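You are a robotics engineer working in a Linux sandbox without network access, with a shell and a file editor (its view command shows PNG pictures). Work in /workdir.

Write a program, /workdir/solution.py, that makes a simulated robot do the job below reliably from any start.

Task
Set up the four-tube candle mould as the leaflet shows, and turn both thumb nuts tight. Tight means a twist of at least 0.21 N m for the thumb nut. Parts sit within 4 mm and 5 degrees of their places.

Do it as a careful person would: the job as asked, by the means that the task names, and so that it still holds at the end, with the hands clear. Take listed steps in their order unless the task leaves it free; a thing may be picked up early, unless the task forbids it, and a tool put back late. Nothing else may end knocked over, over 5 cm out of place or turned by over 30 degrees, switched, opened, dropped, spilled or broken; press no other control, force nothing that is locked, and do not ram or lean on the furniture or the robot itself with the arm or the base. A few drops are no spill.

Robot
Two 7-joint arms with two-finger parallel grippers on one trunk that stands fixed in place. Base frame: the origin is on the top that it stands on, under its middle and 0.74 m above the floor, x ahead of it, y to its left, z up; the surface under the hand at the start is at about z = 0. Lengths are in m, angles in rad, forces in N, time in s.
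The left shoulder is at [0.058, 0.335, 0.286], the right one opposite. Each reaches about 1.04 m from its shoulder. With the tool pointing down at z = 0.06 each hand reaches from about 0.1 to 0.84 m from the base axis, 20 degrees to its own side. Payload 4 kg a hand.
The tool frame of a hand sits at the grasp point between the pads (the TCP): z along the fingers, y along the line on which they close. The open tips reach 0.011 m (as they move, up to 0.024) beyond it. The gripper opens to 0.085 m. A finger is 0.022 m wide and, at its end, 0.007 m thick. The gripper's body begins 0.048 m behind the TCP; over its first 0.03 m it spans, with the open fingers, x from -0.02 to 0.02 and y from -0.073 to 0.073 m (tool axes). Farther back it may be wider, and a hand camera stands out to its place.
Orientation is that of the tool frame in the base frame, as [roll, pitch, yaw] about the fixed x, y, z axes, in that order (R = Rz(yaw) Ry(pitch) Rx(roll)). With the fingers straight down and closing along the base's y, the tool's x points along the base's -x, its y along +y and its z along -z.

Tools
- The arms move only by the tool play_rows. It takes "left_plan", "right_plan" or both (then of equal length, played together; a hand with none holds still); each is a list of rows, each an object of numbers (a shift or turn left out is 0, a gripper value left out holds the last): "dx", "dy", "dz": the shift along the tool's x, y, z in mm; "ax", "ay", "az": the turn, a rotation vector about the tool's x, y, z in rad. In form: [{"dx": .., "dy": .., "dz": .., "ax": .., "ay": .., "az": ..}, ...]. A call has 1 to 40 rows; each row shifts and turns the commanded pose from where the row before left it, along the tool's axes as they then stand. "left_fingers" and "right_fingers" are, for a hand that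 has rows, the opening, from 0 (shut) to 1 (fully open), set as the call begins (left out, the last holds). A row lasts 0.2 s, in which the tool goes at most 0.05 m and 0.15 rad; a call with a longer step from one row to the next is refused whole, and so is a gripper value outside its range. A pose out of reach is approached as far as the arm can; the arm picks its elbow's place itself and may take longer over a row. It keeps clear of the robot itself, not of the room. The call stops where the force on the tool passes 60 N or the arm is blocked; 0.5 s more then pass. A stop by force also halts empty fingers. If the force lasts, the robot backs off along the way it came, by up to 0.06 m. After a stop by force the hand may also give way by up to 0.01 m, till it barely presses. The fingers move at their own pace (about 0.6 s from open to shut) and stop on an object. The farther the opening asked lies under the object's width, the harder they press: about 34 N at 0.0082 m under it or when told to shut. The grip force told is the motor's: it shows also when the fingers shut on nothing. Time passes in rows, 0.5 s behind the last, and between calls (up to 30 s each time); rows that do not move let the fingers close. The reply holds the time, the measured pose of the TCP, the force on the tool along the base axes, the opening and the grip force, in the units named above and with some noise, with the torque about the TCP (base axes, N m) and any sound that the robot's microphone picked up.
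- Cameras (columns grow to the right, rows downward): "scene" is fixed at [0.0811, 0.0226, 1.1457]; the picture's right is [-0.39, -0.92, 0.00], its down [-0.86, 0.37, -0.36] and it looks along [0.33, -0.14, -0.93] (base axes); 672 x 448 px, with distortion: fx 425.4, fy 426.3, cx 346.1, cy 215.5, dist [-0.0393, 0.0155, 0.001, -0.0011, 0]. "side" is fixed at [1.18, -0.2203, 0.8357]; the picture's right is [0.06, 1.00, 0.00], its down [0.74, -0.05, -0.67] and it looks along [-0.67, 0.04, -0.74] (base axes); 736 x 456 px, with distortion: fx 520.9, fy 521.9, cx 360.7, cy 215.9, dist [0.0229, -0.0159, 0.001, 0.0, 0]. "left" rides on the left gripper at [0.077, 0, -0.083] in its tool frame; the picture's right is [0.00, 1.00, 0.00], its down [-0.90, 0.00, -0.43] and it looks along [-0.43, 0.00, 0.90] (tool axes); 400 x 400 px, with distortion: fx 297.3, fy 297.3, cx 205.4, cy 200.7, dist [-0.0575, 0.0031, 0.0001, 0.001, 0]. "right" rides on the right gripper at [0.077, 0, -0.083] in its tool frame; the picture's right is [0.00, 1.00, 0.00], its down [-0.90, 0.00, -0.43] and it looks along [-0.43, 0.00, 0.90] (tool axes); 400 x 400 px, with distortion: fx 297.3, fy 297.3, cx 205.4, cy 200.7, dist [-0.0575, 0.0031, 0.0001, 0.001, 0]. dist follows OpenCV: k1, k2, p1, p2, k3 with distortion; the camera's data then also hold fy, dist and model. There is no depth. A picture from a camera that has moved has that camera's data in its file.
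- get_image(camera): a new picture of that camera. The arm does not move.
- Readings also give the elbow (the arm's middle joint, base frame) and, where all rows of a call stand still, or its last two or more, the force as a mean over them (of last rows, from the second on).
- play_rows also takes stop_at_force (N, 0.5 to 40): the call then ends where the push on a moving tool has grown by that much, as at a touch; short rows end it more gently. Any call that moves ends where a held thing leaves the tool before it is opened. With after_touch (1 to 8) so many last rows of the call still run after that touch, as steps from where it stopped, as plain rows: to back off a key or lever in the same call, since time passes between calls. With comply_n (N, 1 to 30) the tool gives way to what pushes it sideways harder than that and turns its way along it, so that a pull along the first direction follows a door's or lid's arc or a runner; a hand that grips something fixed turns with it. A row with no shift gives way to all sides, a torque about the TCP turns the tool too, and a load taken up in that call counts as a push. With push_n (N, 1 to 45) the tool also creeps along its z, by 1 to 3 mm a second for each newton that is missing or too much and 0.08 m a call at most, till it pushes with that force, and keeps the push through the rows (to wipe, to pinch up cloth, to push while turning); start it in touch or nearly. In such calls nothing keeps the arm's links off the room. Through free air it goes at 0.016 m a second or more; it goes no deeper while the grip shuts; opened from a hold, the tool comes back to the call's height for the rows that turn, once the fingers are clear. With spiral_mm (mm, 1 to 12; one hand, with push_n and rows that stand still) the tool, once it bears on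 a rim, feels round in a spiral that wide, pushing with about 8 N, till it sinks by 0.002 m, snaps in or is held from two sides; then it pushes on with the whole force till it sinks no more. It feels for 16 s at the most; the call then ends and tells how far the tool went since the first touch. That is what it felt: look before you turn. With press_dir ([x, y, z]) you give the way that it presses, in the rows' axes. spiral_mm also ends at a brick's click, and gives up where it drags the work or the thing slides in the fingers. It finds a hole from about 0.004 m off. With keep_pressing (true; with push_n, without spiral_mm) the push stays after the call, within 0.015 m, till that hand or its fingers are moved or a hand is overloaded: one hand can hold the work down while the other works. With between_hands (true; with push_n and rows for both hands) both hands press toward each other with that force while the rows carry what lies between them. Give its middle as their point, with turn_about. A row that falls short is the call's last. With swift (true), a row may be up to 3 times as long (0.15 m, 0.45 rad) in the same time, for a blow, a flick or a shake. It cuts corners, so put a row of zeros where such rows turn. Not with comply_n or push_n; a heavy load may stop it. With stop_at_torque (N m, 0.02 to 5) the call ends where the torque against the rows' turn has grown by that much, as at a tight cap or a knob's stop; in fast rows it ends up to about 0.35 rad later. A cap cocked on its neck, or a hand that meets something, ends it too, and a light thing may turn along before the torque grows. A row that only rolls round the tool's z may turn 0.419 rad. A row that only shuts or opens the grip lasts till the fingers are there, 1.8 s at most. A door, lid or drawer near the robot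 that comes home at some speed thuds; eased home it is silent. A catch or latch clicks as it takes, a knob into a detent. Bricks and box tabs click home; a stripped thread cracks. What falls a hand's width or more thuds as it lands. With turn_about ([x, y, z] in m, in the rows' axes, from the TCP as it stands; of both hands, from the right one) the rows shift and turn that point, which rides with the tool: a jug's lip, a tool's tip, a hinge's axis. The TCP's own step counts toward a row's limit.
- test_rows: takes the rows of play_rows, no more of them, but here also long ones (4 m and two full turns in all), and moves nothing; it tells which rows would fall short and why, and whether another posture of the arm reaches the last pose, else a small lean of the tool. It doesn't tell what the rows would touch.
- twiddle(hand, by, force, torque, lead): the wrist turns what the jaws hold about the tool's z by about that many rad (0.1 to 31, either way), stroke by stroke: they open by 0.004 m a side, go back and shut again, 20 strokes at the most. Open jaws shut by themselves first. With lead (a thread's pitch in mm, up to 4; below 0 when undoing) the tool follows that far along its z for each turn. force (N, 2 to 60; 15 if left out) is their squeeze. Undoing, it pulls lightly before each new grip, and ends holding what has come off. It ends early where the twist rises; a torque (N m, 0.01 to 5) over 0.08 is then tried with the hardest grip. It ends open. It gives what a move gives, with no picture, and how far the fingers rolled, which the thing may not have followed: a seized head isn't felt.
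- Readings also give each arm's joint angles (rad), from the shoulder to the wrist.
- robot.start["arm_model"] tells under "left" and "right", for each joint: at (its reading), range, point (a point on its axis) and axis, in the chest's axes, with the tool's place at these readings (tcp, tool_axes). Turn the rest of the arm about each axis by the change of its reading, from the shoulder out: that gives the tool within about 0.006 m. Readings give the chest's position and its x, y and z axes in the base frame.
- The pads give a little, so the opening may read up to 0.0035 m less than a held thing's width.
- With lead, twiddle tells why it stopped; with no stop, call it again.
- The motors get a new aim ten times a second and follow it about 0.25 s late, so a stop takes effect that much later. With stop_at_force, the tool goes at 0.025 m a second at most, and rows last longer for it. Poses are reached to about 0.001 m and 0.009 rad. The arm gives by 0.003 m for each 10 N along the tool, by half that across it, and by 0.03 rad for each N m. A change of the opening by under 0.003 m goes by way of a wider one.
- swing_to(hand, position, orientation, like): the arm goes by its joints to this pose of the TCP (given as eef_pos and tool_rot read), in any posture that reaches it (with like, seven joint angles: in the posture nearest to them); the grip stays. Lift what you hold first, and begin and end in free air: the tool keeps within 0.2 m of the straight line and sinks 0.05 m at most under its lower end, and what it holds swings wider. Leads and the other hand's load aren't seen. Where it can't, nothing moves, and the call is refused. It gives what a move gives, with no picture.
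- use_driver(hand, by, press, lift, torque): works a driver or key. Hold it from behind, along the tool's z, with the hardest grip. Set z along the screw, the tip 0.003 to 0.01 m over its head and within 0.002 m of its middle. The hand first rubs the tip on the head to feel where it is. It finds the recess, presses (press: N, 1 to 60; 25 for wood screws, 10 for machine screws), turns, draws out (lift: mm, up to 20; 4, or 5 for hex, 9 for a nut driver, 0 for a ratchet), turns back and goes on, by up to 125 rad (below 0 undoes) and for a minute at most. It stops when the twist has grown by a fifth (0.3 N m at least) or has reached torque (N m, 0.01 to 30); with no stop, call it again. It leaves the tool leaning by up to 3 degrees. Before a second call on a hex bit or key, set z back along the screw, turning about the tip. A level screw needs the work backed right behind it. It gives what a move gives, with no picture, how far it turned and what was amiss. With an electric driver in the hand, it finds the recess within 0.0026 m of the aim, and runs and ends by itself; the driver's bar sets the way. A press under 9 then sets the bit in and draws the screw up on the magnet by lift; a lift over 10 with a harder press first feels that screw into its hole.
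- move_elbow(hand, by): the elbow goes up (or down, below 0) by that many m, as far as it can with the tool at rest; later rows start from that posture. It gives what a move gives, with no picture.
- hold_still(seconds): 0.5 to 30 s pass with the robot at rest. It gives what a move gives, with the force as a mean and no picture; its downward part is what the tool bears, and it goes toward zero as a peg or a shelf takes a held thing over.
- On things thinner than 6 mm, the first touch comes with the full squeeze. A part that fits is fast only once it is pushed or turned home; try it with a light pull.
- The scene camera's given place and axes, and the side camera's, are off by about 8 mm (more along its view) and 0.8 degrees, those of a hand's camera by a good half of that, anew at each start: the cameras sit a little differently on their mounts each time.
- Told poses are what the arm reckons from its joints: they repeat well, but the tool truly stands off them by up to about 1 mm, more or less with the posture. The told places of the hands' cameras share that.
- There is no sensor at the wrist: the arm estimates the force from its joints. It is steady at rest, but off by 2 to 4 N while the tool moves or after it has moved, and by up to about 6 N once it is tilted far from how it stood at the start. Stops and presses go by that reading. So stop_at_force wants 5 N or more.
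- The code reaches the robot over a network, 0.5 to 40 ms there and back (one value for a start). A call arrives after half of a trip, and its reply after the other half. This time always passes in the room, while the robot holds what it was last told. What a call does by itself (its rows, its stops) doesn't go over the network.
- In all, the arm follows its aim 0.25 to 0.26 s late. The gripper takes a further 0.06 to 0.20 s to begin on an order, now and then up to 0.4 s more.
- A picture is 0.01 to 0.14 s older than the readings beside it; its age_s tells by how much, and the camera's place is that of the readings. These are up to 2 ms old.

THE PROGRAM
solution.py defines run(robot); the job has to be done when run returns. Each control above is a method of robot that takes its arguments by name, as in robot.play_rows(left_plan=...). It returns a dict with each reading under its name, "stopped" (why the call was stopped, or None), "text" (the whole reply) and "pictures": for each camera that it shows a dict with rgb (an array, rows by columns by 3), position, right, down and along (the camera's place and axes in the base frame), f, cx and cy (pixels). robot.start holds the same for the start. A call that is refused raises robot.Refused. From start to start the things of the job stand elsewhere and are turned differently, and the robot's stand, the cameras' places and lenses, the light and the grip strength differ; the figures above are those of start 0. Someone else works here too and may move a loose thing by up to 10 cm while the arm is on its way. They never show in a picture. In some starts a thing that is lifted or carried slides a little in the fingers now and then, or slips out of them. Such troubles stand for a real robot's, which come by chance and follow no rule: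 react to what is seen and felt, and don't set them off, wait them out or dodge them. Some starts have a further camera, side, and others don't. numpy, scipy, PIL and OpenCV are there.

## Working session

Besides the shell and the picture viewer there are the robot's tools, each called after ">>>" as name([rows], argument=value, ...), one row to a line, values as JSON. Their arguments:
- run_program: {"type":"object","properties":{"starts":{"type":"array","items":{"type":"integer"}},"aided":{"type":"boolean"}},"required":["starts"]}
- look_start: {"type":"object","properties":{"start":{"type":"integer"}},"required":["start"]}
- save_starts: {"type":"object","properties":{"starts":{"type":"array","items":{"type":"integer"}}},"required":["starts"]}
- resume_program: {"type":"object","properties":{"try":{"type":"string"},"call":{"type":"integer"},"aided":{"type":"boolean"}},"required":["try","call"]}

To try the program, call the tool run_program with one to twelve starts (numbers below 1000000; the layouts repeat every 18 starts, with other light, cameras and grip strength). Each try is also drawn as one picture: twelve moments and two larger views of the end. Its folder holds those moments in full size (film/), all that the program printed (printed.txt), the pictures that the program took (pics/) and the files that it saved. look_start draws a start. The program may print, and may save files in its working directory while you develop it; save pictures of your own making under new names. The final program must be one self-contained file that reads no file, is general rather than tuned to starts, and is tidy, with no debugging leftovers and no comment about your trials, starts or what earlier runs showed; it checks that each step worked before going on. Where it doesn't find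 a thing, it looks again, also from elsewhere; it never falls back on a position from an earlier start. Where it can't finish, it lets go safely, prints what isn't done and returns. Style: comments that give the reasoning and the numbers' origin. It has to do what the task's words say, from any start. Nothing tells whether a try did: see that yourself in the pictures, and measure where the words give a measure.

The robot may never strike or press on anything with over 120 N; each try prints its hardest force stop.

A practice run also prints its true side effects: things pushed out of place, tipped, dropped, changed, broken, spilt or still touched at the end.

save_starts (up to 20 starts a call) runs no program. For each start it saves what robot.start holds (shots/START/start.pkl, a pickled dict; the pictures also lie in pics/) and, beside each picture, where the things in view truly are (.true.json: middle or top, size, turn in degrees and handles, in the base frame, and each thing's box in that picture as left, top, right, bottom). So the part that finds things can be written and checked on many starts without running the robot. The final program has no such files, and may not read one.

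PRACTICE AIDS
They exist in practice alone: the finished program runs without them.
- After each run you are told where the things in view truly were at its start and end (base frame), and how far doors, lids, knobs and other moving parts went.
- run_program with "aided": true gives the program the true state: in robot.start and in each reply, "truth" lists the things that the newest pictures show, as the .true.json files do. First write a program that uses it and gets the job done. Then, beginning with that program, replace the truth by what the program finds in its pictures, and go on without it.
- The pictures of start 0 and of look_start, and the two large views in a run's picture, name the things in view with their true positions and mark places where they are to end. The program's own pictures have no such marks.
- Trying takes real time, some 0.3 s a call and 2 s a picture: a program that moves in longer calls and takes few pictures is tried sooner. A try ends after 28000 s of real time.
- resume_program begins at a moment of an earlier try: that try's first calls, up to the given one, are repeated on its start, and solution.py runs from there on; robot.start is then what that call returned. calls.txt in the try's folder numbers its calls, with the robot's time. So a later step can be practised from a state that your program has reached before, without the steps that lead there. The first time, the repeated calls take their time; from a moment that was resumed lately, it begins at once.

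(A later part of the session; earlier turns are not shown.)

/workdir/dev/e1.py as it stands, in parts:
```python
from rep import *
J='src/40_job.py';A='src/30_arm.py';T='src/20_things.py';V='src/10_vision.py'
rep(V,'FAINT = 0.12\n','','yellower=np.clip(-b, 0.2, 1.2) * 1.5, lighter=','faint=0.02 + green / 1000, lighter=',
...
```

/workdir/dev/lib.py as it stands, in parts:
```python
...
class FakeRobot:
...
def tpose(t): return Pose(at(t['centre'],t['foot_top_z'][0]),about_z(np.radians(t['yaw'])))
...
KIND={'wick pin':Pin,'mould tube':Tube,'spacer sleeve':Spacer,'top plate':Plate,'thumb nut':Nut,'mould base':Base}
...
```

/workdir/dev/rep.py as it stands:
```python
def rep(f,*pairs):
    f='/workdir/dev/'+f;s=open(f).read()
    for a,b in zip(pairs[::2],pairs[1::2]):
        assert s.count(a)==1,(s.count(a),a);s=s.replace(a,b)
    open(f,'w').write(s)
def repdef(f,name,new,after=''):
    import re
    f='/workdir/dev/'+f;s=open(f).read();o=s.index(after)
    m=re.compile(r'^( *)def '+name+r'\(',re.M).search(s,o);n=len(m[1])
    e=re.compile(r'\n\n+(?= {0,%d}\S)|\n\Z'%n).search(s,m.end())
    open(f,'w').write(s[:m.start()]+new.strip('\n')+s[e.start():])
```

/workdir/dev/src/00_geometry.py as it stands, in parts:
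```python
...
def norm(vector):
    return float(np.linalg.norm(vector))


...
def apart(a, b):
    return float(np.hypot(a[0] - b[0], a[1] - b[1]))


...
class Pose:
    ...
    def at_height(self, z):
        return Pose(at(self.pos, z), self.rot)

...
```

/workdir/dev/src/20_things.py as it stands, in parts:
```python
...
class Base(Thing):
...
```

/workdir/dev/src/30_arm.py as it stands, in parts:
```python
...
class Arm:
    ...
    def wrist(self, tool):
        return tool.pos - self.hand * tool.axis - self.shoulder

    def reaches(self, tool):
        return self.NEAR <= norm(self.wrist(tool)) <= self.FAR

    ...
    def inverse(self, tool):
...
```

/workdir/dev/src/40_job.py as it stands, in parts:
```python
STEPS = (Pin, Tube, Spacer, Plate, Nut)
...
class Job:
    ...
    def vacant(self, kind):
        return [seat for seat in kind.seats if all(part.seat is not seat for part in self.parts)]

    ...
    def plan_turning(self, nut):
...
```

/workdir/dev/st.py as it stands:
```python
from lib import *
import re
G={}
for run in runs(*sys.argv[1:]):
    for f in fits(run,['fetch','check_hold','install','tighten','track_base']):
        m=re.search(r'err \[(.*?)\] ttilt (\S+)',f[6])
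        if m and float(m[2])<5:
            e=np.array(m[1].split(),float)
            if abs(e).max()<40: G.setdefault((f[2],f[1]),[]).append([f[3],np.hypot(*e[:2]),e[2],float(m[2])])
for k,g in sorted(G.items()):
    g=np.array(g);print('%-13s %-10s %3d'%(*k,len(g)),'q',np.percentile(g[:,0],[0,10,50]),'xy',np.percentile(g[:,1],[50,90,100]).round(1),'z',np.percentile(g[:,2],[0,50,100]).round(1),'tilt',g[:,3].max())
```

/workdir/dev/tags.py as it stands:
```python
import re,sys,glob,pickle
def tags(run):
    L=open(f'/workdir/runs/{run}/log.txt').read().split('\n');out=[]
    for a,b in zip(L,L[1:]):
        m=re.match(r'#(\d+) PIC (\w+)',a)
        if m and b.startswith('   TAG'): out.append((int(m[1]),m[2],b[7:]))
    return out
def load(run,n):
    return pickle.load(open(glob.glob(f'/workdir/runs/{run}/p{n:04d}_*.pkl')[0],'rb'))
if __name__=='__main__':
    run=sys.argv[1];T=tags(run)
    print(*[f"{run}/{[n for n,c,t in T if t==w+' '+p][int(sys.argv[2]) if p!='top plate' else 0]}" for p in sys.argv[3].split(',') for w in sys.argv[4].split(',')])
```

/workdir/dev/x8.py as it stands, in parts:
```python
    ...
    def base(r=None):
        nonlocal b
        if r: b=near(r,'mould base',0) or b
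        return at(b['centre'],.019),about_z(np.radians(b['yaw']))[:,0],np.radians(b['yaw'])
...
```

>>> run_program(starts=[198,199,201,205,206,207,208,214], aided=true)

```text
start 198: the program ran to its end; ended at 604 s after 328 calls; force stops 0; side effects: none; picture: runs/018_start198/film.png
truly, at the start (base frame, m): mould base middle [0.501, 0.004, 0.082], turned 31.0 degrees; wick pin middle [0.762, -0.145, 0.083], turned 131.0 degrees; mould tube middle [0.827, -0.22, 0.069], turned 131.0 degrees; wick pin middle [0.712, -0.188, 0.083], turned 131.0 degrees; mould tube middle [0.777, -0.263, 0.069], turned 131.0 degrees; wick pin middle [0.662, -0.231, 0.083], turned 131.0 degrees; mould tube middle [0.727, -0.306, 0.069], turned 131.0 degrees; wick pin middle [0.612, -0.274, 0.083], turned 131.0 degrees; mould tube middle [0.677, -0.349, 0.069], turned 131.0 degrees; top plate middle [0.284, 0.18, 0.03], turned -144.0 degrees; spacer sleeve middle [0.206, 0.247, 0.068], turned 126.0 degrees; spacer sleeve middle [0.149, 0.206, 0.068], turned 126.0 degrees; thumb nut middle [0.33, 0.315, 0.017], turned 170.0 degrees; thumb nut middle [0.502, 0.174, 0.008], turned 146.0 degrees; stock carton middle [0.077, -0.789, 0.311], turned 136.0 degrees; pan board middle [0.246, 0.233, 0.012], turned 126.0 degrees
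truly, at the end (base frame, m): mould base middle [0.501, 0.004, 0.082], turned 31.0 degrees; wick pin middle [0.518, 0.014, 0.081], turned -108.0 degrees; mould tube middle [0.827, -0.22, 0.069], turned 131.0 degrees; wick pin middle [0.485, -0.005, 0.081], turned -105.0 degrees; mould tube middle [0.485, -0.005, 0.083], turned 161.0 degrees; wick pin middle [0.453, -0.025, 0.081], turned -63.0 degrees; mould tube middle [0.453, -0.025, 0.083], turned 116.0 degrees; wick pin middle [0.55, 0.033, 0.081], turned -173.0 degrees; mould tube middle [0.55, 0.032, 0.083], turned -176.0 degrees; top plate middle [0.284, 0.18, 0.03], turned -144.0 degrees; spacer sleeve middle [0.206, 0.247, 0.068], turned 126.0 degrees; spacer sleeve middle [0.149, 0.206, 0.068], turned 126.0 degrees; thumb nut middle [0.33, 0.315, 0.017], turned 170.0 degrees; thumb nut middle [0.502, 0.174, 0.008], turned 146.0 degrees; mould leaflet middle [0.294, -0.239, 0.133], turned 143.0 degrees; tube board middle [0.726, -0.255, 0.012], turned 131.0 degrees
Looking again: the tube cannot be taken as it lies.
Looking again: the tube cannot be taken as it lies.
Looking again: the tube cannot be taken as it lies.
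Looking again: the tube cannot be taken as it lies.
Looking again: the tube cannot be taken as it lies.
Looking again: the tube cannot be taken as it lies.
Looking again: the tube cannot be taken as it lies.
Stopped: too many attempts at a tube.

start 199: the program ran to its end; ended at 547 s after 314 calls; force stops 0; side effects: none; picture: runs/018_start199/film.png
truly, at the start (base frame, m): mould base middle [0.552, -0.086, 0.082], turned -119.0 degrees; wick pin middle [0.731, -0.129, 0.083], turned 143.0 degrees; mould tube middle [0.811, -0.189, 0.069], turned 143.0 degrees; wick pin middle [0.692, -0.182, 0.083], turned 143.0 degrees; mould tube middle [0.772, -0.242, 0.069], turned 143.0 degrees; wick pin middle [0.652, -0.235, 0.083], turned 143.0 degrees; mould tube middle [0.733, -0.295, 0.069], turned 143.0 degrees; wick pin middle [0.613, -0.288, 0.083], turned 143.0 degrees; mould tube middle [0.693, -0.348, 0.069], turned 143.0 degrees; top plate middle [0.361, 0.105, 0.03], turned -147.0 degrees; spacer sleeve middle [0.286, 0.175, 0.068], turned 123.0 degrees; spacer sleeve middle [0.227, 0.136, 0.068], turned 123.0 degrees; thumb nut middle [0.345, 0.254, 0.017], turned -131.0 degrees; thumb nut middle [0.207, 0.335, 0.008], turned -157.0 degrees; mould leaflet middle [0.264, -0.216, 0.133], turned 131.0 degrees; pan board middle [0.326, 0.159, 0.012], turned 123.0 degrees
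truly, at the end (base frame, m): mould base middle [0.552, -0.086, 0.082], turned -119.0 degrees; wick pin middle [0.524, -0.136, 0.081], turned -155.0 degrees; mould tube middle [0.811, -0.189, 0.069], turned 143.0 degrees; wick pin middle [0.58, -0.037, 0.081], turned -180.0 degrees; mould tube middle [0.58, -0.037, 0.083], turned -178.0 degrees; wick pin middle [0.562, -0.07, 0.081], turned 157.0 degrees; mould tube middle [0.562, -0.07, 0.083], turned -179.0 degrees; wick pin middle [0.543, -0.103, 0.081], turned 180.0 degrees; mould tube middle [0.693, -0.348, 0.069], turned 143.0 degrees; top plate middle [0.361, 0.105, 0.03], turned -147.0 degrees; spacer sleeve middle [0.286, 0.175, 0.068], turned 123.0 degrees; spacer sleeve middle [0.227, 0.136, 0.068], turned 123.0 degrees; thumb nut middle [0.345, 0.254, 0.017], turned -131.0 degrees; thumb nut middle [0.207, 0.335, 0.008], turned -157.0 degrees; mould leaflet middle [0.264, -0.216, 0.133], turned 131.0 degrees; tube board middle [0.72, -0.245, 0.012], turned 143.0 degrees
Looking again: the tube cannot be taken as it lies.
Looking again: the tube cannot be taken as it lies.
Looking again: the tube cannot be taken as it lies.
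Looking again: the tube cannot be taken as it lies.
Looking again: the tube cannot be taken as it lies.
Looking again: the tube cannot be taken as it lies.
Looking again: the tube cannot be taken as it lies.
Looking again: the tube cannot be taken as it lies.
Stopped: too many attempts at a tube.

start 201: the program ran to its end; ended at 563 s after 301 calls; force stops 0; side effects: none; picture: runs/018_start201/film.png
truly, at the start (base frame, m): mould base middle [0.481, -0.025, 0.082], turned 48.0 degrees; wick pin middle [0.702, -0.112, 0.083], turned 150.0 degrees; mould tube middle [0.788, -0.162, 0.069], turned 150.0 degrees; wick pin middle [0.669, -0.169, 0.083], turned 150.0 degrees; mould tube middle [0.755, -0.219, 0.069], turned 150.0 degrees; wick pin middle [0.635, -0.226, 0.083], turned 150.0 degrees; mould tube middle [0.721, -0.276, 0.069], turned 150.0 degrees; wick pin middle [0.602, -0.282, 0.083], turned 150.0 degrees; mould tube middle [0.688, -0.333, 0.069], turned 150.0 degrees; top plate middle [0.299, 0.169, 0.03], turned -133.0 degrees; spacer sleeve middle [0.209, 0.22, 0.068], turned 137.0 degrees; spacer sleeve middle [0.161, 0.169, 0.068], turned 137.0 degrees; thumb nut middle [0.143, 0.249, 0.017], turned -139.0 degrees; thumb nut middle [0.41, 0.324, 0.008], turned 70.0 degrees; stock carton middle [0.077, -0.789, 0.311], turned 136.0 degrees; pan board middle [0.252, 0.214, 0.012], turned 137.0 degrees
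truly, at the end (base frame, m): mould base middle [0.481, -0.025, 0.082], turned 48.0 degrees; wick pin middle [0.469, -0.039, 0.081], turned 86.0 degrees; mould tube middle [0.788, -0.162, 0.069], turned 150.0 degrees; wick pin middle [0.443, -0.068, 0.081], turned 64.0 degrees; mould tube middle [0.443, -0.069, 0.083], turned 153.0 degrees; wick pin middle [0.519, 0.017, 0.081], turned -142.0 degrees; mould tube middle [0.721, -0.276, 0.069], turned 150.0 degrees; wick pin middle [0.494, -0.011, 0.081], turned -72.0 degrees; mould tube middle [0.688, -0.333, 0.069], turned 150.0 degrees; top plate middle [0.299, 0.169, 0.03], turned -133.0 degrees; spacer sleeve middle [0.209, 0.22, 0.068], turned 137.0 degrees; spacer sleeve middle [0.161, 0.169, 0.068], turned 137.0 degrees; thumb nut middle [0.143, 0.249, 0.017], turned -139.0 degrees; thumb nut middle [0.41, 0.324, 0.008], turned 70.0 degrees; mould leaflet middle [0.294, -0.245, 0.133], turned 140.0 degrees; tube board middle [0.704, -0.228, 0.012], turned 150.0 degrees
Looking again: the tube cannot be taken as it lies.
Looking again: the tube cannot be taken as it lies.
Looking again: the tube cannot be taken as it lies.
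Looking again: the tube cannot be taken as it lies.
Looking again: the tube cannot be taken as it lies.
Looking again: the tube cannot be taken as it lies.
Looking again: the tube cannot be taken as it lies.
Looking again: the tube cannot be taken as it lies.
Looking again: the tube cannot be taken as it lies.
Stopped: too many attempts at a tube.

start 205: the program ran to its end; ended at 669 s after 355 calls; force stops 0; side effects: none; picture: runs/018_start205/film.png
truly, at the start (base frame, m): mould base middle [0.427, -0.09, 0.082], turned -54.0 degrees; wick pin middle [0.74, -0.136, 0.083], turned 145.0 degrees; mould tube middle [0.822, -0.194, 0.069], turned 145.0 degrees; wick pin middle [0.702, -0.19, 0.083], turned 145.0 degrees; mould tube middle [0.784, -0.248, 0.069], turned 145.0 degrees; wick pin middle [0.664, -0.244, 0.083], turned 145.0 degrees; mould tube middle [0.746, -0.302, 0.069], turned 145.0 degrees; wick pin middle [0.626, -0.298, 0.083], turned 145.0 degrees; mould tube middle [0.708, -0.356, 0.069], turned 145.0 degrees; top plate middle [0.311, 0.213, 0.03], turned -128.0 degrees; spacer sleeve middle [0.217, 0.255, 0.068], turned 142.0 degrees; spacer sleeve middle [0.173, 0.2, 0.068], turned 142.0 degrees; thumb nut middle [0.174, 0.316, 0.017], turned 106.0 degrees; thumb nut middle [0.32, 0.06, 0.008], turned 86.0 degrees; stock carton middle [0.077, -0.789, 0.311], turned 136.0 degrees; pan board middle [0.26, 0.253, 0.012], turned 142.0 degrees
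truly, at the end (base frame, m): mould base middle [0.427, -0.09, 0.082], turned -54.0 degrees; wick pin middle [0.461, -0.137, 0.081], turned 76.0 degrees; mould tube middle [0.822, -0.194, 0.069], turned 145.0 degrees; wick pin middle [0.438, -0.105, 0.081], turned 89.0 degrees; mould tube middle [0.438, -0.105, 0.083], turned -94.0 degrees; wick pin middle [0.393, -0.044, 0.081], turned -92.0 degrees; mould tube middle [0.393, -0.044, 0.083], turned -112.0 degrees; wick pin middle [0.415, -0.075, 0.081], turned -157.0 degrees; mould tube middle [0.415, -0.076, 0.083], turned 113.0 degrees; top plate middle [0.311, 0.213, 0.03], turned -128.0 degrees; spacer sleeve middle [0.217, 0.255, 0.068], turned 142.0 degrees; spacer sleeve middle [0.173, 0.2, 0.068], turned 142.0 degrees; thumb nut middle [0.174, 0.316, 0.017], turned 106.0 degrees; thumb nut middle [0.32, 0.06, 0.008], turned 86.0 degrees; mould leaflet middle [0.283, -0.205, 0.133], turned 133.0 degrees; tube board middle [0.732, -0.252, 0.012], turned 145.0 degrees
Looking again: the wick pin is not between the fingers.
Looking again: the tube cannot be taken as it lies.
Looking again: the tube cannot be taken as it lies.
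Looking again: the tube cannot be taken as it lies.
Looking again: the tube cannot be taken as it lies.
Looking again: the tube cannot be taken as it lies.
Looking again: the tube cannot be taken as it lies.
Looking again: the tube cannot be taken as it lies.
Stopped: too many attempts at a tube.

start 206: the program ran to its end; ended at 524 s after 304 calls; force stops 0; side effects: none; picture: runs/018_start206/film.png
truly, at the start (base frame, m): mould base middle [0.547, 0.044, 0.082], turned 133.0 degrees; wick pin middle [0.74, -0.127, 0.083], turned 129.0 degrees; mould tube middle [0.802, -0.206, 0.069], turned 129.0 degrees; wick pin middle [0.688, -0.169, 0.083], turned 129.0 degrees; mould tube middle [0.751, -0.247, 0.069], turned 129.0 degrees; wick pin middle [0.637, -0.21, 0.083], turned 129.0 degrees; mould tube middle [0.699, -0.288, 0.069], turned 129.0 degrees; wick pin middle [0.585, -0.251, 0.083], turned 129.0 degrees; mould tube middle [0.648, -0.329, 0.069], turned 129.0 degrees; top plate middle [0.326, 0.171, 0.03], turned -142.0 degrees; spacer sleeve middle [0.245, 0.235, 0.068], turned 128.0 degrees; spacer sleeve middle [0.19, 0.192, 0.068], turned 128.0 degrees; thumb nut middle [0.392, -0.066, 0.008], turned 45.0 degrees; thumb nut middle [0.086, 0.183, 0.008], turned 27.0 degrees; stock carton middle [0.077, -0.789, 0.311], turned 136.0 degrees; pan board middle [0.286, 0.223, 0.012], turned 128.0 degrees
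truly, at the end (base frame, m): mould base middle [0.547, 0.044, 0.082], turned 133.0 degrees; wick pin middle [0.533, 0.058, 0.081], turned 173.0 degrees; mould tube middle [0.802, -0.206, 0.069], turned 129.0 degrees; wick pin middle [0.508, 0.086, 0.081], turned -164.0 degrees; mould tube middle [0.508, 0.086, 0.083], turned -144.0 degrees; wick pin middle [0.559, 0.03, 0.081], turned -164.0 degrees; mould tube middle [0.699, -0.288, 0.069], turned 129.0 degrees; wick pin middle [0.585, 0.001, 0.081], turned -166.0 degrees; mould tube middle [0.648, -0.329, 0.069], turned 129.0 degrees; top plate middle [0.326, 0.171, 0.03], turned -142.0 degrees; spacer sleeve middle [0.245, 0.235, 0.068], turned 128.0 degrees; spacer sleeve middle [0.19, 0.192, 0.068], turned 128.0 degrees; thumb nut middle [0.392, -0.066, 0.008], turned 45.0 degrees; thumb nut middle [0.086, 0.183, 0.008], turned 27.0 degrees; tube board middle [0.7, -0.236, 0.012], turned 129.0 degrees; mould leaflet middle [0.258, -0.221, 0.133], turned 137.0 degrees
Looking again: the tube cannot be taken as it lies.
Looking again: the tube cannot be taken as it lies.
Looking again: the tube cannot be taken as it lies.
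Looking again: the tube cannot be taken as it lies.
Looking again: the tube cannot be taken as it lies.
Looking again: the tube cannot be taken as it lies.
Looking again: the tube cannot be taken as it lies.
Looking again: the tube cannot be taken as it lies.
Looking again: the tube cannot be taken as it lies.
Stopped: too many attempts at a tube.

start 207: the program ran to its end; ended at 625 s after 334 calls; force stops 0; side effects: none; picture: runs/018_start207/film.png
truly, at the start (base frame, m): mould base middle [0.464, -0.077, 0.082], turned 141.0 degrees; wick pin middle [0.747, -0.157, 0.083], turned 140.0 degrees; mould tube middle [0.824, -0.221, 0.069], turned 140.0 degrees; wick pin middle [0.705, -0.208, 0.083], turned 140.0 degrees; mould tube middle [0.782, -0.272, 0.069], turned 140.0 degrees; wick pin middle [0.663, -0.259, 0.083], turned 140.0 degrees; mould tube middle [0.741, -0.323, 0.069], turned 140.0 degrees; wick pin middle [0.621, -0.31, 0.083], turned 140.0 degrees; mould tube middle [0.699, -0.374, 0.069], turned 140.0 degrees; top plate middle [0.292, 0.189, 0.03], turned -142.0 degrees; spacer sleeve middle [0.21, 0.253, 0.068], turned 128.0 degrees; spacer sleeve middle [0.155, 0.21, 0.068], turned 128.0 degrees; thumb nut middle [0.354, 0.079, 0.008], turned -1.0 degrees; thumb nut middle [0.579, 0.127, 0.008], turned 90.0 degrees; mould leaflet middle [0.258, -0.213, 0.133], turned 136.0 degrees; tube board middle [0.731, -0.272, 0.012], turned 140.0 degrees
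truly, at the end (base frame, m): mould base middle [0.464, -0.077, 0.082], turned 141.0 degrees; wick pin middle [0.508, -0.113, 0.081], turned 100.0 degrees; mould tube middle [0.824, -0.221, 0.069], turned 140.0 degrees; wick pin middle [0.45, -0.065, 0.081], turned 100.0 degrees; mould tube middle [0.45, -0.065, 0.083], turned 101.0 degrees; wick pin middle [0.42, -0.041, 0.081], turned -80.0 degrees; mould tube middle [0.42, -0.041, 0.083], turned -102.0 degrees; wick pin middle [0.479, -0.088, 0.081], turned 124.0 degrees; mould tube middle [0.479, -0.089, 0.083], turned 124.0 degrees; top plate middle [0.292, 0.189, 0.03], turned -142.0 degrees; spacer sleeve middle [0.21, 0.253, 0.068], turned 128.0 degrees; spacer sleeve middle [0.155, 0.21, 0.068], turned 128.0 degrees; thumb nut middle [0.354, 0.079, 0.008], turned -1.0 degrees; thumb nut middle [0.579, 0.127, 0.008], turned 90.0 degrees; mould leaflet middle [0.258, -0.213, 0.133], turned 136.0 degrees; tube board middle [0.731, -0.272, 0.012], turned 140.0 degrees
Looking again: the tube cannot be taken as it lies.
Looking again: the tube cannot be taken as it lies.
Looking again: the tube cannot be taken as it lies.
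Looking again: the tube cannot be taken as it lies.
Looking again: the tube cannot be taken as it lies.
Looking again: the tube cannot be taken as it lies.
Looking again: the tube cannot be taken as it lies.
Stopped: too many attempts at a tube.

start 208: the program ran to its end; ended at 594 s after 322 calls; force stops 0; side effects: none; picture: runs/018_start208/film.png
truly, at the start (base frame, m): mould base middle [0.406, 0.033, 0.082], turned 35.0 degrees; wick pin middle [0.732, -0.129, 0.083], turned 136.0 degrees; mould tube middle [0.804, -0.198, 0.069], turned 136.0 degrees; wick pin middle [0.687, -0.177, 0.083], turned 136.0 degrees; mould tube middle [0.759, -0.246, 0.069], turned 136.0 degrees; wick pin middle [0.641, -0.224, 0.083], turned 136.0 degrees; mould tube middle [0.713, -0.294, 0.069], turned 136.0 degrees; wick pin middle [0.595, -0.272, 0.083], turned 136.0 degrees; mould tube middle [0.667, -0.341, 0.069], turned 136.0 degrees; top plate middle [0.28, 0.168, 0.03], turned -140.0 degrees; spacer sleeve middle [0.197, 0.228, 0.068], turned 130.0 degrees; spacer sleeve middle [0.143, 0.183, 0.068], turned 130.0 degrees; thumb nut middle [0.22, 0.308, 0.017], turned 79.0 degrees; thumb nut middle [0.156, 0.291, 0.017], turned 68.0 degrees; stock carton middle [0.077, -0.789, 0.311], turned 136.0 degrees; pan board middle [0.238, 0.218, 0.012], turned 130.0 degrees
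truly, at the end (base frame, m): mould base middle [0.406, 0.033, 0.082], turned 35.0 degrees; wick pin middle [0.421, 0.044, 0.081], turned 148.0 degrees; mould tube middle [0.804, -0.198, 0.069], turned 136.0 degrees; wick pin middle [0.391, 0.021, 0.081], turned -76.0 degrees; mould tube middle [0.36, -0.001, 0.083], turned 171.0 degrees; wick pin middle [0.36, -0.001, 0.081], turned -55.0 degrees; mould tube middle [0.534, 0.027, 0.014], turned 139.0 degrees; wick pin middle [0.452, 0.065, 0.081], turned -168.0 degrees; mould tube middle [0.452, 0.065, 0.083], turned -143.0 degrees; top plate middle [0.28, 0.168, 0.03], turned -140.0 degrees; spacer sleeve middle [0.197, 0.228, 0.068], turned 130.0 degrees; spacer sleeve middle [0.143, 0.183, 0.068], turned 130.0 degrees; thumb nut middle [0.22, 0.308, 0.017], turned 79.0 degrees; thumb nut middle [0.156, 0.291, 0.017], turned 68.0 degrees; mould leaflet middle [0.281, -0.244, 0.133], turned 134.0 degrees
Looking again: the tube is not between the fingers.
Looking again: the tube cannot be taken as it lies.
Looking again: the tube cannot be taken as it lies.
Looking again: the tube cannot be taken as it lies.
Looking again: the tube cannot be taken as it lies.
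Looking again: the tube cannot be taken as it lies.
Looking again: the tube cannot be taken as it lies.
Looking again: the tube cannot be taken as it lies.
Stopped: too many attempts at a tube.

start 214: the program ran to its end; ended at 412 s after 220 calls; force stops 0; side effects: none; picture: runs/018_start214/film.png
truly, at the start (base frame, m): mould base middle [0.518, -0.025, 0.082], turned 165.0 degrees; wick pin middle [0.781, -0.154, 0.083], turned 133.0 degrees; mould tube middle [0.848, -0.228, 0.069], turned 133.0 degrees; wick pin middle [0.732, -0.199, 0.083], turned 133.0 degrees; mould tube middle [0.8, -0.272, 0.069], turned 133.0 degrees; wick pin middle [0.684, -0.243, 0.083], turned 133.0 degrees; mould tube middle [0.751, -0.317, 0.069], turned 133.0 degrees; wick pin middle [0.635, -0.288, 0.083], turned 133.0 degrees; mould tube middle [0.703, -0.362, 0.069], turned 133.0 degrees; top plate middle [0.313, 0.202, 0.03], turned -139.0 degrees; spacer sleeve middle [0.228, 0.26, 0.068], turned 131.0 degrees; spacer sleeve middle [0.175, 0.214, 0.068], turned 131.0 degrees; thumb nut middle [0.19, 0.331, 0.017], turned -90.0 degrees; thumb nut middle [0.463, 0.197, 0.008], turned 121.0 degrees; pan board middle [0.27, 0.251, 0.012], turned 131.0 degrees; stock carton middle [0.077, -0.789, 0.311], turned 136.0 degrees
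truly, at the end (base frame, m): mould base middle [0.518, -0.025, 0.082], turned 165.0 degrees; wick pin middle [0.781, -0.154, 0.083], turned 133.0 degrees; mould tube middle [0.848, -0.228, 0.069], turned 133.0 degrees; wick pin middle [0.5, -0.02, 0.081], turned 118.0 degrees; mould tube middle [0.8, -0.272, 0.069], turned 133.0 degrees; wick pin middle [0.464, -0.01, 0.081], turned 95.0 degrees; mould tube middle [0.751, -0.317, 0.069], turned 133.0 degrees; wick pin middle [0.537, -0.03, 0.081], turned -174.0 degrees; mould tube middle [0.703, -0.362, 0.069], turned 133.0 degrees; top plate middle [0.313, 0.202, 0.03], turned -139.0 degrees; spacer sleeve middle [0.228, 0.26, 0.068], turned 131.0 degrees; spacer sleeve middle [0.175, 0.214, 0.068], turned 131.0 degrees; thumb nut middle [0.19, 0.331, 0.017], turned -90.0 degrees; thumb nut middle [0.463, 0.197, 0.008], turned 121.0 degrees; mould leaflet middle [0.3, -0.228, 0.133], turned 133.0 degrees; tube board middle [0.748, -0.265, 0.012], turned 133.0 degrees
Looking again: the wick pin cannot be taken as it lies.
Looking again: the wick pin cannot be taken as it lies.
Looking again: the wick pin cannot be taken as it lies.
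Looking again: the wick pin cannot be taken as it lies.
Looking again: the wick pin cannot be taken as it lies.
Looking again: the wick pin cannot be taken as it lies.
Looking again: the wick pin cannot be taken as it lies.
Stopped: too many attempts at a wick pin.
```

```bash
cd /workdir/dev; grep -l "\.plan(" t*.py; cat $(grep -l "\.plan(" t*.py | tail -1)
```

```text
(no output)
```

```bash
cd /workdir/dev; ls ../shots | tr '\n' ' '; ls ../shots/0 ../shots/0/pics; python3 -c "
import json
d=json.load(open('/workdir/shots/0/pics/000_scene.true.json'));print(type(d));print(str(d)[:900])"; grep -n "0.42" src/40_job.py
```

```text
0 1 10 103 11 12 120 121 122 123 124 125 126 127 128 129 13 130 131 132 133 134 135 136 137 139 14 15 16 17 2 3 4 5 6 7 8 9 ../shots/0:
pics
start.pkl

../shots/0/pics:
000_left.json
000_left.png
000_left.true.json
000_right.json
000_right.png
000_right.true.json
000_scene.json
000_scene.png
000_scene.true.json
000_side.json
000_side.png
000_side.true.json
<class 'dict'>
{'time_s': 0.0, 'things': [{'name': 'mould base', 'centre': [0.501, 0.004, 0.082], 'size': [0.28, 0.08, 0.164], 'yaw': 31.0, 'tilt': 0, 'foot_top_z': [0.0, 0.164], 'box': [241, 180, 336, 267]}, {'name': 'wick pin', 'centre': [0.762, -0.145, 0.083], 'size': [0.029, 0.029, 0.144], 'yaw': 131.0, 'tilt': 0, 'foot_top_z': [0.011, 0.155], 'box': [299, 108, 309, 138]}, {'name': 'mould tube', 'centre': [0.827, -0.22, 0.069], 'size': [0.027, 0.027, 0.12], 'yaw': 131.0, 'tilt': 0, 'foot_top_z': [0.009, 0.129], 'box': [313, 84, 324, 115]}, {'name': 'wick pin', 'centre': [0.712, -0.188, 0.083], 'size': [0.029, 0.029, 0.144], 'yaw': 131.0, 'tilt': 0, 'foot_top_z': [0.011, 0.155], 'box': [319, 117, 328, 147]}, {'name': 'mould tube', 'centre': [0.777, -0.263, 0.069], 'size': [0.027, 0.027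, 0.12], 'yaw': 131.0, 'tilt': 0, 'foot_top_z': [0.009, 0.129], 'box': [333, 92, 344, 124]}, {'name': 'wick pin', 'c
176:        strain = max(arm.strain(tool), arm.strain(arm.within_reach(tool.at_height(0.42))))
```

```bash
cd /workdir/dev; cat > t24.py <<'E'
# offline: plan every part of every layout
from lib import *
import time
def truth_of(s):
    T={}
    for f in glob.glob(f'../shots/{s}/pics/*.true.json'):
        for t in json.load(open(f))['things']: T[t['name'],tuple(t['centre'])]=t
    return list(T.values())
def job_of(s):
    r=FakeRobot();r.start=pickle.load(open(f'../shots/{s}/start.pkl','rb'));j=Job(r);T=truth_of(s);j.space.free[:]=True
    for t in T:
        if t['name']=='mould base': j.base=Base(tpose(t))
        elif t['name'] in KIND: j.parts.append(KIND[t['name']](tpose(t)))
        elif t['name']=='mould leaflet':
            L=tpose(t).inverse()(j.space.cells);j.space.free&=~((abs(L[...,0])<t['size'][0]/2)&(abs(L[...,1])<t['size'][1]/2)&(L[...,2]<.265))
    return j
if __name__=='__main__':
  for s in map(int,sys.argv[1:]):
    j=job_of(s);o=[];t0=time.time()
    for kind in STEPS:
        for part in sorted([p for p in j.parts if type(p) is kind],key=lambda p:apart(p.pose.pos,j.base.pose.pos)):
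            seat=max(j.vacant(kind),key=lambda seat:apart(j.base.pose(seat.pos),part.pose.pos))
            plan=j.plan(part,[j.base.pose@seat],threading=True)
            if plan: j.arm=plan[0]
            o.append(kind.__name__[0]+(plan[0].name[0]+'%d'%round(10*(np.pi-(plan[1]@plan[2]).tilt)) if plan else '--'))
            part.seat=seat;part.pose=j.base.pose@seat
            if kind is Nut: o[-1]+=j.plan_turning(part)[0].name[0]
    print(s,*o,'%.0fs'%(time.time()-t0))
E
python3 - <<'E'
from rep import *
rep('src/30_arm.py','return self.NEAR <= norm(self.wrist(tool)) <= self.FAR','return self.NEAR - 0.001 < norm(self.wrist(tool)) < self.FAR + 0.001')
rep('src/40_job.py','tool.at_height(0.42)','tool.at_height(0.32)')
E
export OMP_NUM_THREADS=1; python3 t24.py 0 1 2 3 4 5 6 7 8 & python3 t24.py 9 10 11 12 13 14 15 16 17; wait
```

```text
9 Pr2 Pr2 Pr2 Pr2 Tr2 Tr3 Tr2 Tr4 Sr2 Sr2 Pr0 Nr2r Nl0l 2s
10 Pr2 Pr2 Pr2 Pr2 Tr2 Tr2 Tr2 Tr3 Sr2 Sr0 Pr0 Nr0l Nr0l 2s
11 Pr2 Pr2 Pr2 Pr3 Tr2 Tr2 Tr2 Tr4 Sr2 Sr2 Pr0 Nr0l Nr2l 2s
12 Pr2 Pr2 Pr2 Pr2 Tr3 Tr2 Tr2 Tr2 Sr2 Sr0 Pr0 Nr0l Nr2l 2s
13 Pr2 Pr2 Pr3 Pr2 Tr2 Tr2 Tr4 Tr2 Sr2 Sr2 Pr0 Nr0l Nl2l 2s
14 Pr2 Pr2 Pr3 Pr2 Tr2 Tr2 Tr4 Tr2 Sr2 Sr2 Pr0 Nr0l Nr0l 2s
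15 Pr2 Pr2 Pr2 Pr2 Tr2 Tr3 Tr2 Tr2 Sr2 Sr2 Pr0 Nr0l Nl2l 2s
16 Pr2 Pr2 Pr2 Pr3 Tr2 Tr3 Tr2 Tr4 Sr2 Sr2 Pr0 Nr0r Nr0l 2s
17 Pr2 Pr2 Pr2 Pr3 Tr2 Tr2 Tr2 Tr4 Sr2 Sr2 Pr0 Nl0l Nr0l 2s
0 Pr2 Pr2 Pr2 Pr3 Tr2 Tr3 Tr2 Tr4 Sr2 Sr2 Pr0 Nr0l Nl0l 2s
1 Pr2 Pr2 Pr2 Pr2 Tr2 Tr2 Tr3 Tr2 Sr0 Sr2 Pr0 Nr0r Nr0l 2s
2 Pr2 Pr2 Pr2 Pr3 Tr2 Tr3 Tr2 Tr5 Sr2 Sr0 Pr0 Nr2l Nr0l 2s
3 Pr2 Pr2 Pr2 Pr2 Tr2 Tr3 Tr2 Tr2 Sr2 Sr2 Pr0 Nl2l Nr0l 2s
4 Pr2 Pr2 Pr2 Pr3 Tr2 Tr2 Tr3 Tr4 Sr2 Sr2 Pr0 Nr0l Nr2l 2s
5 Pr2 Pr2 Pr3 Pr2 Tr2 Tr2 Tr4 Tr2 Sr2 Sr2 Pr0 Nr0l Nr0l 2s
6 Pr2 Pr2 Pr2 Pr2 Tr2 Tr2 Tr3 Tr2 Sr2 Sr2 Pr0 Nr0l Nr0l 2s
7 Pr2 Pr2 Pr2 Pr2 Tr2 Tr2 Tr2 Tr4 Sr2 Sr2 Pr0 Nr2r Nr0l 2s
8 Pr2 Pr3 Pr2 Pr2 Tr2 Tr3 Tr2 Tr2 Sr2 Sr2 Pr0 Nr0r Nr0l 2s
```

```bash
cd /workdir/dev; ./build; export OMP_NUM_THREADS=1; python3 st.py 018
```

```text
mould base    track_base 202 q [0.89 0.92 0.94] xy [0.7 1.3 1.9] z [0. 0. 0.] tilt 0.0
tube          fetch       32 q [0.79 0.86 0.93] xy [0.5 0.9 0.9] z [-0.9  0.5  2.2] tilt 0.0
wick pin      fetch       64 q [0.8  0.84 0.89] xy [0.6 1.  1.3] z [-1.9  2.8  4.4] tilt 0.0
```

>>> run_program(starts=[199,201,205,206,208,214], aided=true)

```text
start 199: the program ran to its end; ended at 793 s after 464 calls; force stops 0; side effects: none; picture: runs/019_start199/film.png
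truly, at the start (base frame, m): mould base middle [0.552, -0.086, 0.082], turned -119.0 degrees; wick pin middle [0.731, -0.129, 0.083], turned 143.0 degrees; mould tube middle [0.811, -0.189, 0.069], turned 143.0 degrees; wick pin middle [0.692, -0.182, 0.083], turned 143.0 degrees; mould tube middle [0.772, -0.242, 0.069], turned 143.0 degrees; wick pin middle [0.652, -0.235, 0.083], turned 143.0 degrees; mould tube middle [0.733, -0.295, 0.069], turned 143.0 degrees; wick pin middle [0.613, -0.288, 0.083], turned 143.0 degrees; mould tube middle [0.693, -0.348, 0.069], turned 143.0 degrees; top plate middle [0.361, 0.105, 0.03], turned -147.0 degrees; spacer sleeve middle [0.286, 0.175, 0.068], turned 123.0 degrees; spacer sleeve middle [0.227, 0.136, 0.068], turned 123.0 degrees; thumb nut middle [0.345, 0.254, 0.017], turned -131.0 degrees; thumb nut middle [0.207, 0.335, 0.008], turned -157.0 degrees; mould leaflet middle [0.264, -0.216, 0.133], turned 131.0 degrees; pan board middle [0.326, 0.159, 0.012], turned 123.0 degrees
truly, at the end (base frame, m): mould base middle [0.552, -0.087, 0.082], turned -119.0 degrees; wick pin middle [0.524, -0.137, 0.081], turned 137.0 degrees; mould tube middle [0.524, -0.137, 0.083], turned -179.0 degrees; wick pin middle [0.58, -0.037, 0.081], turned -179.0 degrees; mould tube middle [0.58, -0.038, 0.083], turned -179.0 degrees; wick pin middle [0.561, -0.07, 0.081], turned 158.0 degrees; mould tube middle [0.561, -0.07, 0.083], turned -156.0 degrees; wick pin middle [0.543, -0.104, 0.081], turned 177.0 degrees; mould tube middle [0.543, -0.104, 0.083], turned -156.0 degrees; top plate middle [0.553, -0.086, 0.145], turned -119.0 degrees; spacer sleeve middle [0.495, -0.19, 0.078], turned 72.0 degrees; spacer sleeve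 middle [0.61, 0.016, 0.078], turned 71.0 degrees; thumb nut middle [0.495, -0.19, 0.154], turned -98.0 degrees; thumb nut middle [0.61, 0.016, 0.157], turned -142.0 degrees; mould leaflet middle [0.264, -0.216, 0.133], turned 131.0 degrees; tube board middle [0.72, -0.245, 0.012], turned 143.0 degrees
Looking again: the thumb nut is not where it was seen.
Stopped: the thumb nut is not where it was seen.

start 201: the program ran to its end; ended at 1223 s after 748 calls; force stops 0; side effects: none; picture: runs/019_start201/film.png
truly, at the start (base frame, m): mould base middle [0.481, -0.025, 0.082], turned 48.0 degrees; wick pin middle [0.702, -0.112, 0.083], turned 150.0 degrees; mould tube middle [0.788, -0.162, 0.069], turned 150.0 degrees; wick pin middle [0.669, -0.169, 0.083], turned 150.0 degrees; mould tube middle [0.755, -0.219, 0.069], turned 150.0 degrees; wick pin middle [0.635, -0.226, 0.083], turned 150.0 degrees; mould tube middle [0.721, -0.276, 0.069], turned 150.0 degrees; wick pin middle [0.602, -0.282, 0.083], turned 150.0 degrees; mould tube middle [0.688, -0.333, 0.069], turned 150.0 degrees; top plate middle [0.299, 0.169, 0.03], turned -133.0 degrees; spacer sleeve middle [0.209, 0.22, 0.068], turned 137.0 degrees; spacer sleeve middle [0.161, 0.169, 0.068], turned 137.0 degrees; thumb nut middle [0.143, 0.249, 0.017], turned -139.0 degrees; thumb nut middle [0.41, 0.324, 0.008], turned 70.0 degrees; stock carton middle [0.077, -0.789, 0.311], turned 136.0 degrees; pan board middle [0.252, 0.214, 0.012], turned 137.0 degrees
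truly, at the end (base frame, m): mould base middle [0.482, -0.025, 0.082], turned 48.0 degrees; wick pin middle [0.469, -0.04, 0.081], turned -85.0 degrees; mould tube middle [0.468, -0.041, 0.083], turned -172.0 degrees; wick pin middle [0.443, -0.068, 0.081], turned 130.0 degrees; mould tube middle [0.444, -0.068, 0.083], turned -162.0 degrees; wick pin middle [0.519, 0.017, 0.081], turned -141.0 degrees; mould tube middle [0.518, 0.017, 0.083], turned -163.0 degrees; wick pin middle [0.494, -0.012, 0.081], turned -88.0 degrees; mould tube middle [0.494, -0.012, 0.083], turned -93.0 degrees; top plate middle [0.481, -0.026, 0.145], turned -132.0 degrees; spacer sleeve middle [0.403, -0.113, 0.078], turned 82.0 degrees; spacer sleeve middle [0.56, 0.064, 0.078], turned 78.0 degrees; thumb nut middle [0.56, 0.063, 0.154], turned 18.0 degrees; thumb nut middle [0.403, -0.114, 0.157], turned -151.0 degrees; tube board middle [0.704, -0.228, 0.012], turned 150.0 degrees; pan board middle [0.252, 0.214, 0.012], turned 137.0 degrees
Looking again: the wick pin is not seen in the hand.
Looking again: the tube is not between the fingers.
Looking again: the tube is not where it was seen.
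Looking again: the tube is not where it was seen.
Looking again: the tube does not go into its place.
Stopped: the thumb nut is not where it was seen.

start 205: the program ran to its end; ended at 1224 s after 674 calls; force stops 0; side effects: none; picture: runs/019_start205/film.png
truly, at the start (base frame, m): mould base middle [0.427, -0.09, 0.082], turned -54.0 degrees; wick pin middle [0.74, -0.136, 0.083], turned 145.0 degrees; mould tube middle [0.822, -0.194, 0.069], turned 145.0 degrees; wick pin middle [0.702, -0.19, 0.083], turned 145.0 degrees; mould tube middle [0.784, -0.248, 0.069], turned 145.0 degrees; wick pin middle [0.664, -0.244, 0.083], turned 145.0 degrees; mould tube middle [0.746, -0.302, 0.069], turned 145.0 degrees; wick pin middle [0.626, -0.298, 0.083], turned 145.0 degrees; mould tube middle [0.708, -0.356, 0.069], turned 145.0 degrees; top plate middle [0.311, 0.213, 0.03], turned -128.0 degrees; spacer sleeve middle [0.217, 0.255, 0.068], turned 142.0 degrees; spacer sleeve middle [0.173, 0.2, 0.068], turned 142.0 degrees; thumb nut middle [0.174, 0.316, 0.017], turned 106.0 degrees; thumb nut middle [0.32, 0.06, 0.008], turned 86.0 degrees; stock carton middle [0.077, -0.789, 0.311], turned 136.0 degrees; pan board middle [0.26, 0.253, 0.012], turned 142.0 degrees
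truly, at the end (base frame, m): mould base middle [0.427, -0.09, 0.082], turned -54.0 degrees; wick pin middle [0.46, -0.136, 0.081], turned 69.0 degrees; mould tube middle [0.438, -0.105, 0.083], turned -90.0 degrees; wick pin middle [0.438, -0.105, 0.081], turned -161.0 degrees; mould tube middle [0.416, -0.076, 0.083], turned -88.0 degrees; wick pin middle [0.393, -0.044, 0.081], turned -91.0 degrees; mould tube middle [0.392, -0.044, 0.083], turned 113.0 degrees; wick pin middle [0.415, -0.075, 0.081], turned -157.0 degrees; mould tube middle [0.46, -0.136, 0.083], turned 144.0 degrees; top plate middle [0.427, -0.091, 0.145], turned -54.0 degrees; spacer sleeve middle [0.496, -0.185, 0.078], turned -71.0 degrees; spacer sleeve middle [0.357, 0.005, 0.078], turned -167.0 degrees; thumb nut middle [0.358, 0.005, 0.154], turned 71.0 degrees; thumb nut middle [0.496, -0.186, 0.157], turned 10.0 degrees; mould leaflet middle [0.283, -0.205, 0.133], turned 133.0 degrees; pan board middle [0.26, 0.253, 0.012], turned 142.0 degrees
Looking again: the tube is not between the fingers.
Looking again: the tube is not between the fingers.
Looking again: the tube is not between the fingers.
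Looking again: the tube is not where it was seen.
Looking again: the tube is not where it was seen.
Looking again: the spacer sleeve is not between the fingers.
Looking again: the spacer sleeve is not between the fingers.
Stopped: the thumb nut is not where it was seen.

start 206: the program ran to its end; ended at 776 s after 450 calls; force stops 0; side effects: none; picture: runs/019_start206/film.png
truly, at the start (base frame, m): mould base middle [0.547, 0.044, 0.082], turned 133.0 degrees; wick pin middle [0.74, -0.127, 0.083], turned 129.0 degrees; mould tube middle [0.802, -0.206, 0.069], turned 129.0 degrees; wick pin middle [0.688, -0.169, 0.083], turned 129.0 degrees; mould tube middle [0.751, -0.247, 0.069], turned 129.0 degrees; wick pin middle [0.637, -0.21, 0.083], turned 129.0 degrees; mould tube middle [0.699, -0.288, 0.069], turned 129.0 degrees; wick pin middle [0.585, -0.251, 0.083], turned 129.0 degrees; mould tube middle [0.648, -0.329, 0.069], turned 129.0 degrees; top plate middle [0.326, 0.171, 0.03], turned -142.0 degrees; spacer sleeve middle [0.245, 0.235, 0.068], turned 128.0 degrees; spacer sleeve middle [0.19, 0.192, 0.068], turned 128.0 degrees; thumb nut middle [0.392, -0.066, 0.008], turned 45.0 degrees; thumb nut middle [0.086, 0.183, 0.008], turned 27.0 degrees; stock carton middle [0.077, -0.789, 0.311], turned 136.0 degrees; pan board middle [0.286, 0.223, 0.012], turned 128.0 degrees
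truly, at the end (base frame, m): mould base middle [0.547, 0.044, 0.082], turned 133.0 degrees; wick pin middle [0.534, 0.057, 0.081], turned -165.0 degrees; mould tube middle [0.534, 0.057, 0.083], turned -99.0 degrees; wick pin middle [0.508, 0.085, 0.081], turned -164.0 degrees; mould tube middle [0.508, 0.085, 0.083], turned -121.0 degrees; wick pin middle [0.559, 0.029, 0.081], turned -163.0 degrees; mould tube middle [0.559, 0.029, 0.083], turned -121.0 degrees; wick pin middle [0.585, 0.002, 0.081], turned -121.0 degrees; mould tube middle [0.585, 0.002, 0.083], turned -99.0 degrees; top plate middle [0.547, 0.044, 0.145], turned 133.0 degrees; spacer sleeve middle [0.626, -0.043, 0.078], turned 102.0 degrees; spacer sleeve middle [0.466, 0.131, 0.078], turned 81.0 degrees; thumb nut middle [0.627, -0.043, 0.154], turned 169.0 degrees; thumb nut middle [0.467, 0.131, 0.157], turned 113.0 degrees; tube board middle [0.7, -0.236, 0.012], turned 129.0 degrees; mould leaflet middle [0.258, -0.221, 0.133], turned 137.0 degrees
Stopped: the thumb nut is not where it was seen.

start 208: the program ran to its end; ended at 1007 s after 630 calls; force stops 0; side effects: none; picture: runs/019_start208/film.png
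truly, at the start (base frame, m): mould base middle [0.406, 0.033, 0.082], turned 35.0 degrees; wick pin middle [0.732, -0.129, 0.083], turned 136.0 degrees; mould tube middle [0.804, -0.198, 0.069], turned 136.0 degrees; wick pin middle [0.687, -0.177, 0.083], turned 136.0 degrees; mould tube middle [0.759, -0.246, 0.069], turned 136.0 degrees; wick pin middle [0.641, -0.224, 0.083], turned 136.0 degrees; mould tube middle [0.713, -0.294, 0.069], turned 136.0 degrees; wick pin middle [0.595, -0.272, 0.083], turned 136.0 degrees; mould tube middle [0.667, -0.341, 0.069], turned 136.0 degrees; top plate middle [0.28, 0.168, 0.03], turned -140.0 degrees; spacer sleeve middle [0.197, 0.228, 0.068], turned 130.0 degrees; spacer sleeve middle [0.143, 0.183, 0.068], turned 130.0 degrees; thumb nut middle [0.22, 0.308, 0.017], turned 79.0 degrees; thumb nut middle [0.156, 0.291, 0.017], turned 68.0 degrees; stock carton middle [0.077, -0.789, 0.311], turned 136.0 degrees; pan board middle [0.238, 0.218, 0.012], turned 130.0 degrees
truly, at the end (base frame, m): mould base middle [0.406, 0.032, 0.082], turned 35.0 degrees; wick pin middle [0.421, 0.043, 0.081], turned 169.0 degrees; mould tube middle [0.421, 0.042, 0.083], turned 171.0 degrees; wick pin middle [0.39, 0.021, 0.081], turned -77.0 degrees; mould tube middle [0.39, 0.021, 0.083], turned -31.0 degrees; wick pin middle [0.359, -0.001, 0.081], turned -54.0 degrees; mould tube middle [0.359, -0.002, 0.083], turned 149.0 degrees; wick pin middle [0.453, 0.065, 0.081], turned -168.0 degrees; mould tube middle [0.452, 0.065, 0.083], turned -144.0 degrees; top plate middle [0.405, 0.032, 0.145], turned -145.0 degrees; spacer sleeve middle [0.502, 0.1, 0.078], turned 30.0 degrees; spacer sleeve middle [0.309, -0.036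, 0.078], turned 143.0 degrees; thumb nut middle [0.309, -0.036, 0.157], turned -139.0 degrees; thumb nut middle [0.502, 0.1, 0.157], turned -76.0 degrees; mould leaflet middle [0.281, -0.244, 0.133], turned 134.0 degrees; tube board middle [0.707, -0.242, 0.012], turned 136.0 degrees
Looking again: the top plate does not go into its place.
Looking again: the thumb nut does not sit in its place.
Looking again: the thumb nut does not sit in its place.
Stopped: no thumb nut is to be seen.

start 214: the program ran to its end; ended at 845 s after 527 calls; force stops 0; side effects: none; picture: runs/019_start214/film.png
truly, at the start (base frame, m): mould base middle [0.518, -0.025, 0.082], turned 165.0 degrees; wick pin middle [0.781, -0.154, 0.083], turned 133.0 degrees; mould tube middle [0.848, -0.228, 0.069], turned 133.0 degrees; wick pin middle [0.732, -0.199, 0.083], turned 133.0 degrees; mould tube middle [0.8, -0.272, 0.069], turned 133.0 degrees; wick pin middle [0.684, -0.243, 0.083], turned 133.0 degrees; mould tube middle [0.751, -0.317, 0.069], turned 133.0 degrees; wick pin middle [0.635, -0.288, 0.083], turned 133.0 degrees; mould tube middle [0.703, -0.362, 0.069], turned 133.0 degrees; top plate middle [0.313, 0.202, 0.03], turned -139.0 degrees; spacer sleeve middle [0.228, 0.26, 0.068], turned 131.0 degrees; spacer sleeve middle [0.175, 0.214, 0.068], turned 131.0 degrees; thumb nut middle [0.19, 0.331, 0.017], turned -90.0 degrees; thumb nut middle [0.463, 0.197, 0.008], turned 121.0 degrees; pan board middle [0.27, 0.251, 0.012], turned 131.0 degrees; stock carton middle [0.077, -0.789, 0.311], turned 136.0 degrees
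truly, at the end (base frame, m): mould base middle [0.518, -0.025, 0.082], turned 165.0 degrees; wick pin middle [0.574, -0.04, 0.081], turned 89.0 degrees; mould tube middle [0.574, -0.039, 0.083], turned 119.0 degrees; wick pin middle [0.5, -0.021, 0.081], turned 118.0 degrees; mould tube middle [0.501, -0.021, 0.083], turned 117.0 degrees; wick pin middle [0.463, -0.01, 0.081], turned -86.0 degrees; mould tube middle [0.462, -0.01, 0.083], turned 117.0 degrees; wick pin middle [0.536, -0.03, 0.081], turned 118.0 degrees; mould tube middle [0.536, -0.03, 0.083], turned 140.0 degrees; top plate middle [0.519, -0.024, 0.145], turned 165.0 degrees; spacer sleeve middle [0.632, -0.055, 0.078], turned 48.0 degrees; spacer sleeve middle [0.405, 0.006, 0.078], turned 26.0 degrees; thumb nut middle [0.19, 0.331, 0.017], turned -90.0 degrees; thumb nut middle [0.436, 0.229, 0.014], turned -58.0 degrees; mould leaflet middle [0.3, -0.228, 0.133], turned 133.0 degrees; tube board middle [0.748, -0.265, 0.012], turned 133.0 degrees
Looking again: the thumb nut is not between the fingers.
Looking again: the thumb nut is not where it was seen.
Looking again: the thumb nut is not where it was seen.
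Looking again: the thumb nut is not where it was seen.
Looking again: the thumb nut is not where it was seen.
Looking again: the thumb nut is not where it was seen.
Looking again: the thumb nut is not where it was seen.
Looking again: the thumb nut is not where it was seen.
Stopped: too many attempts at a thumb nut.
```

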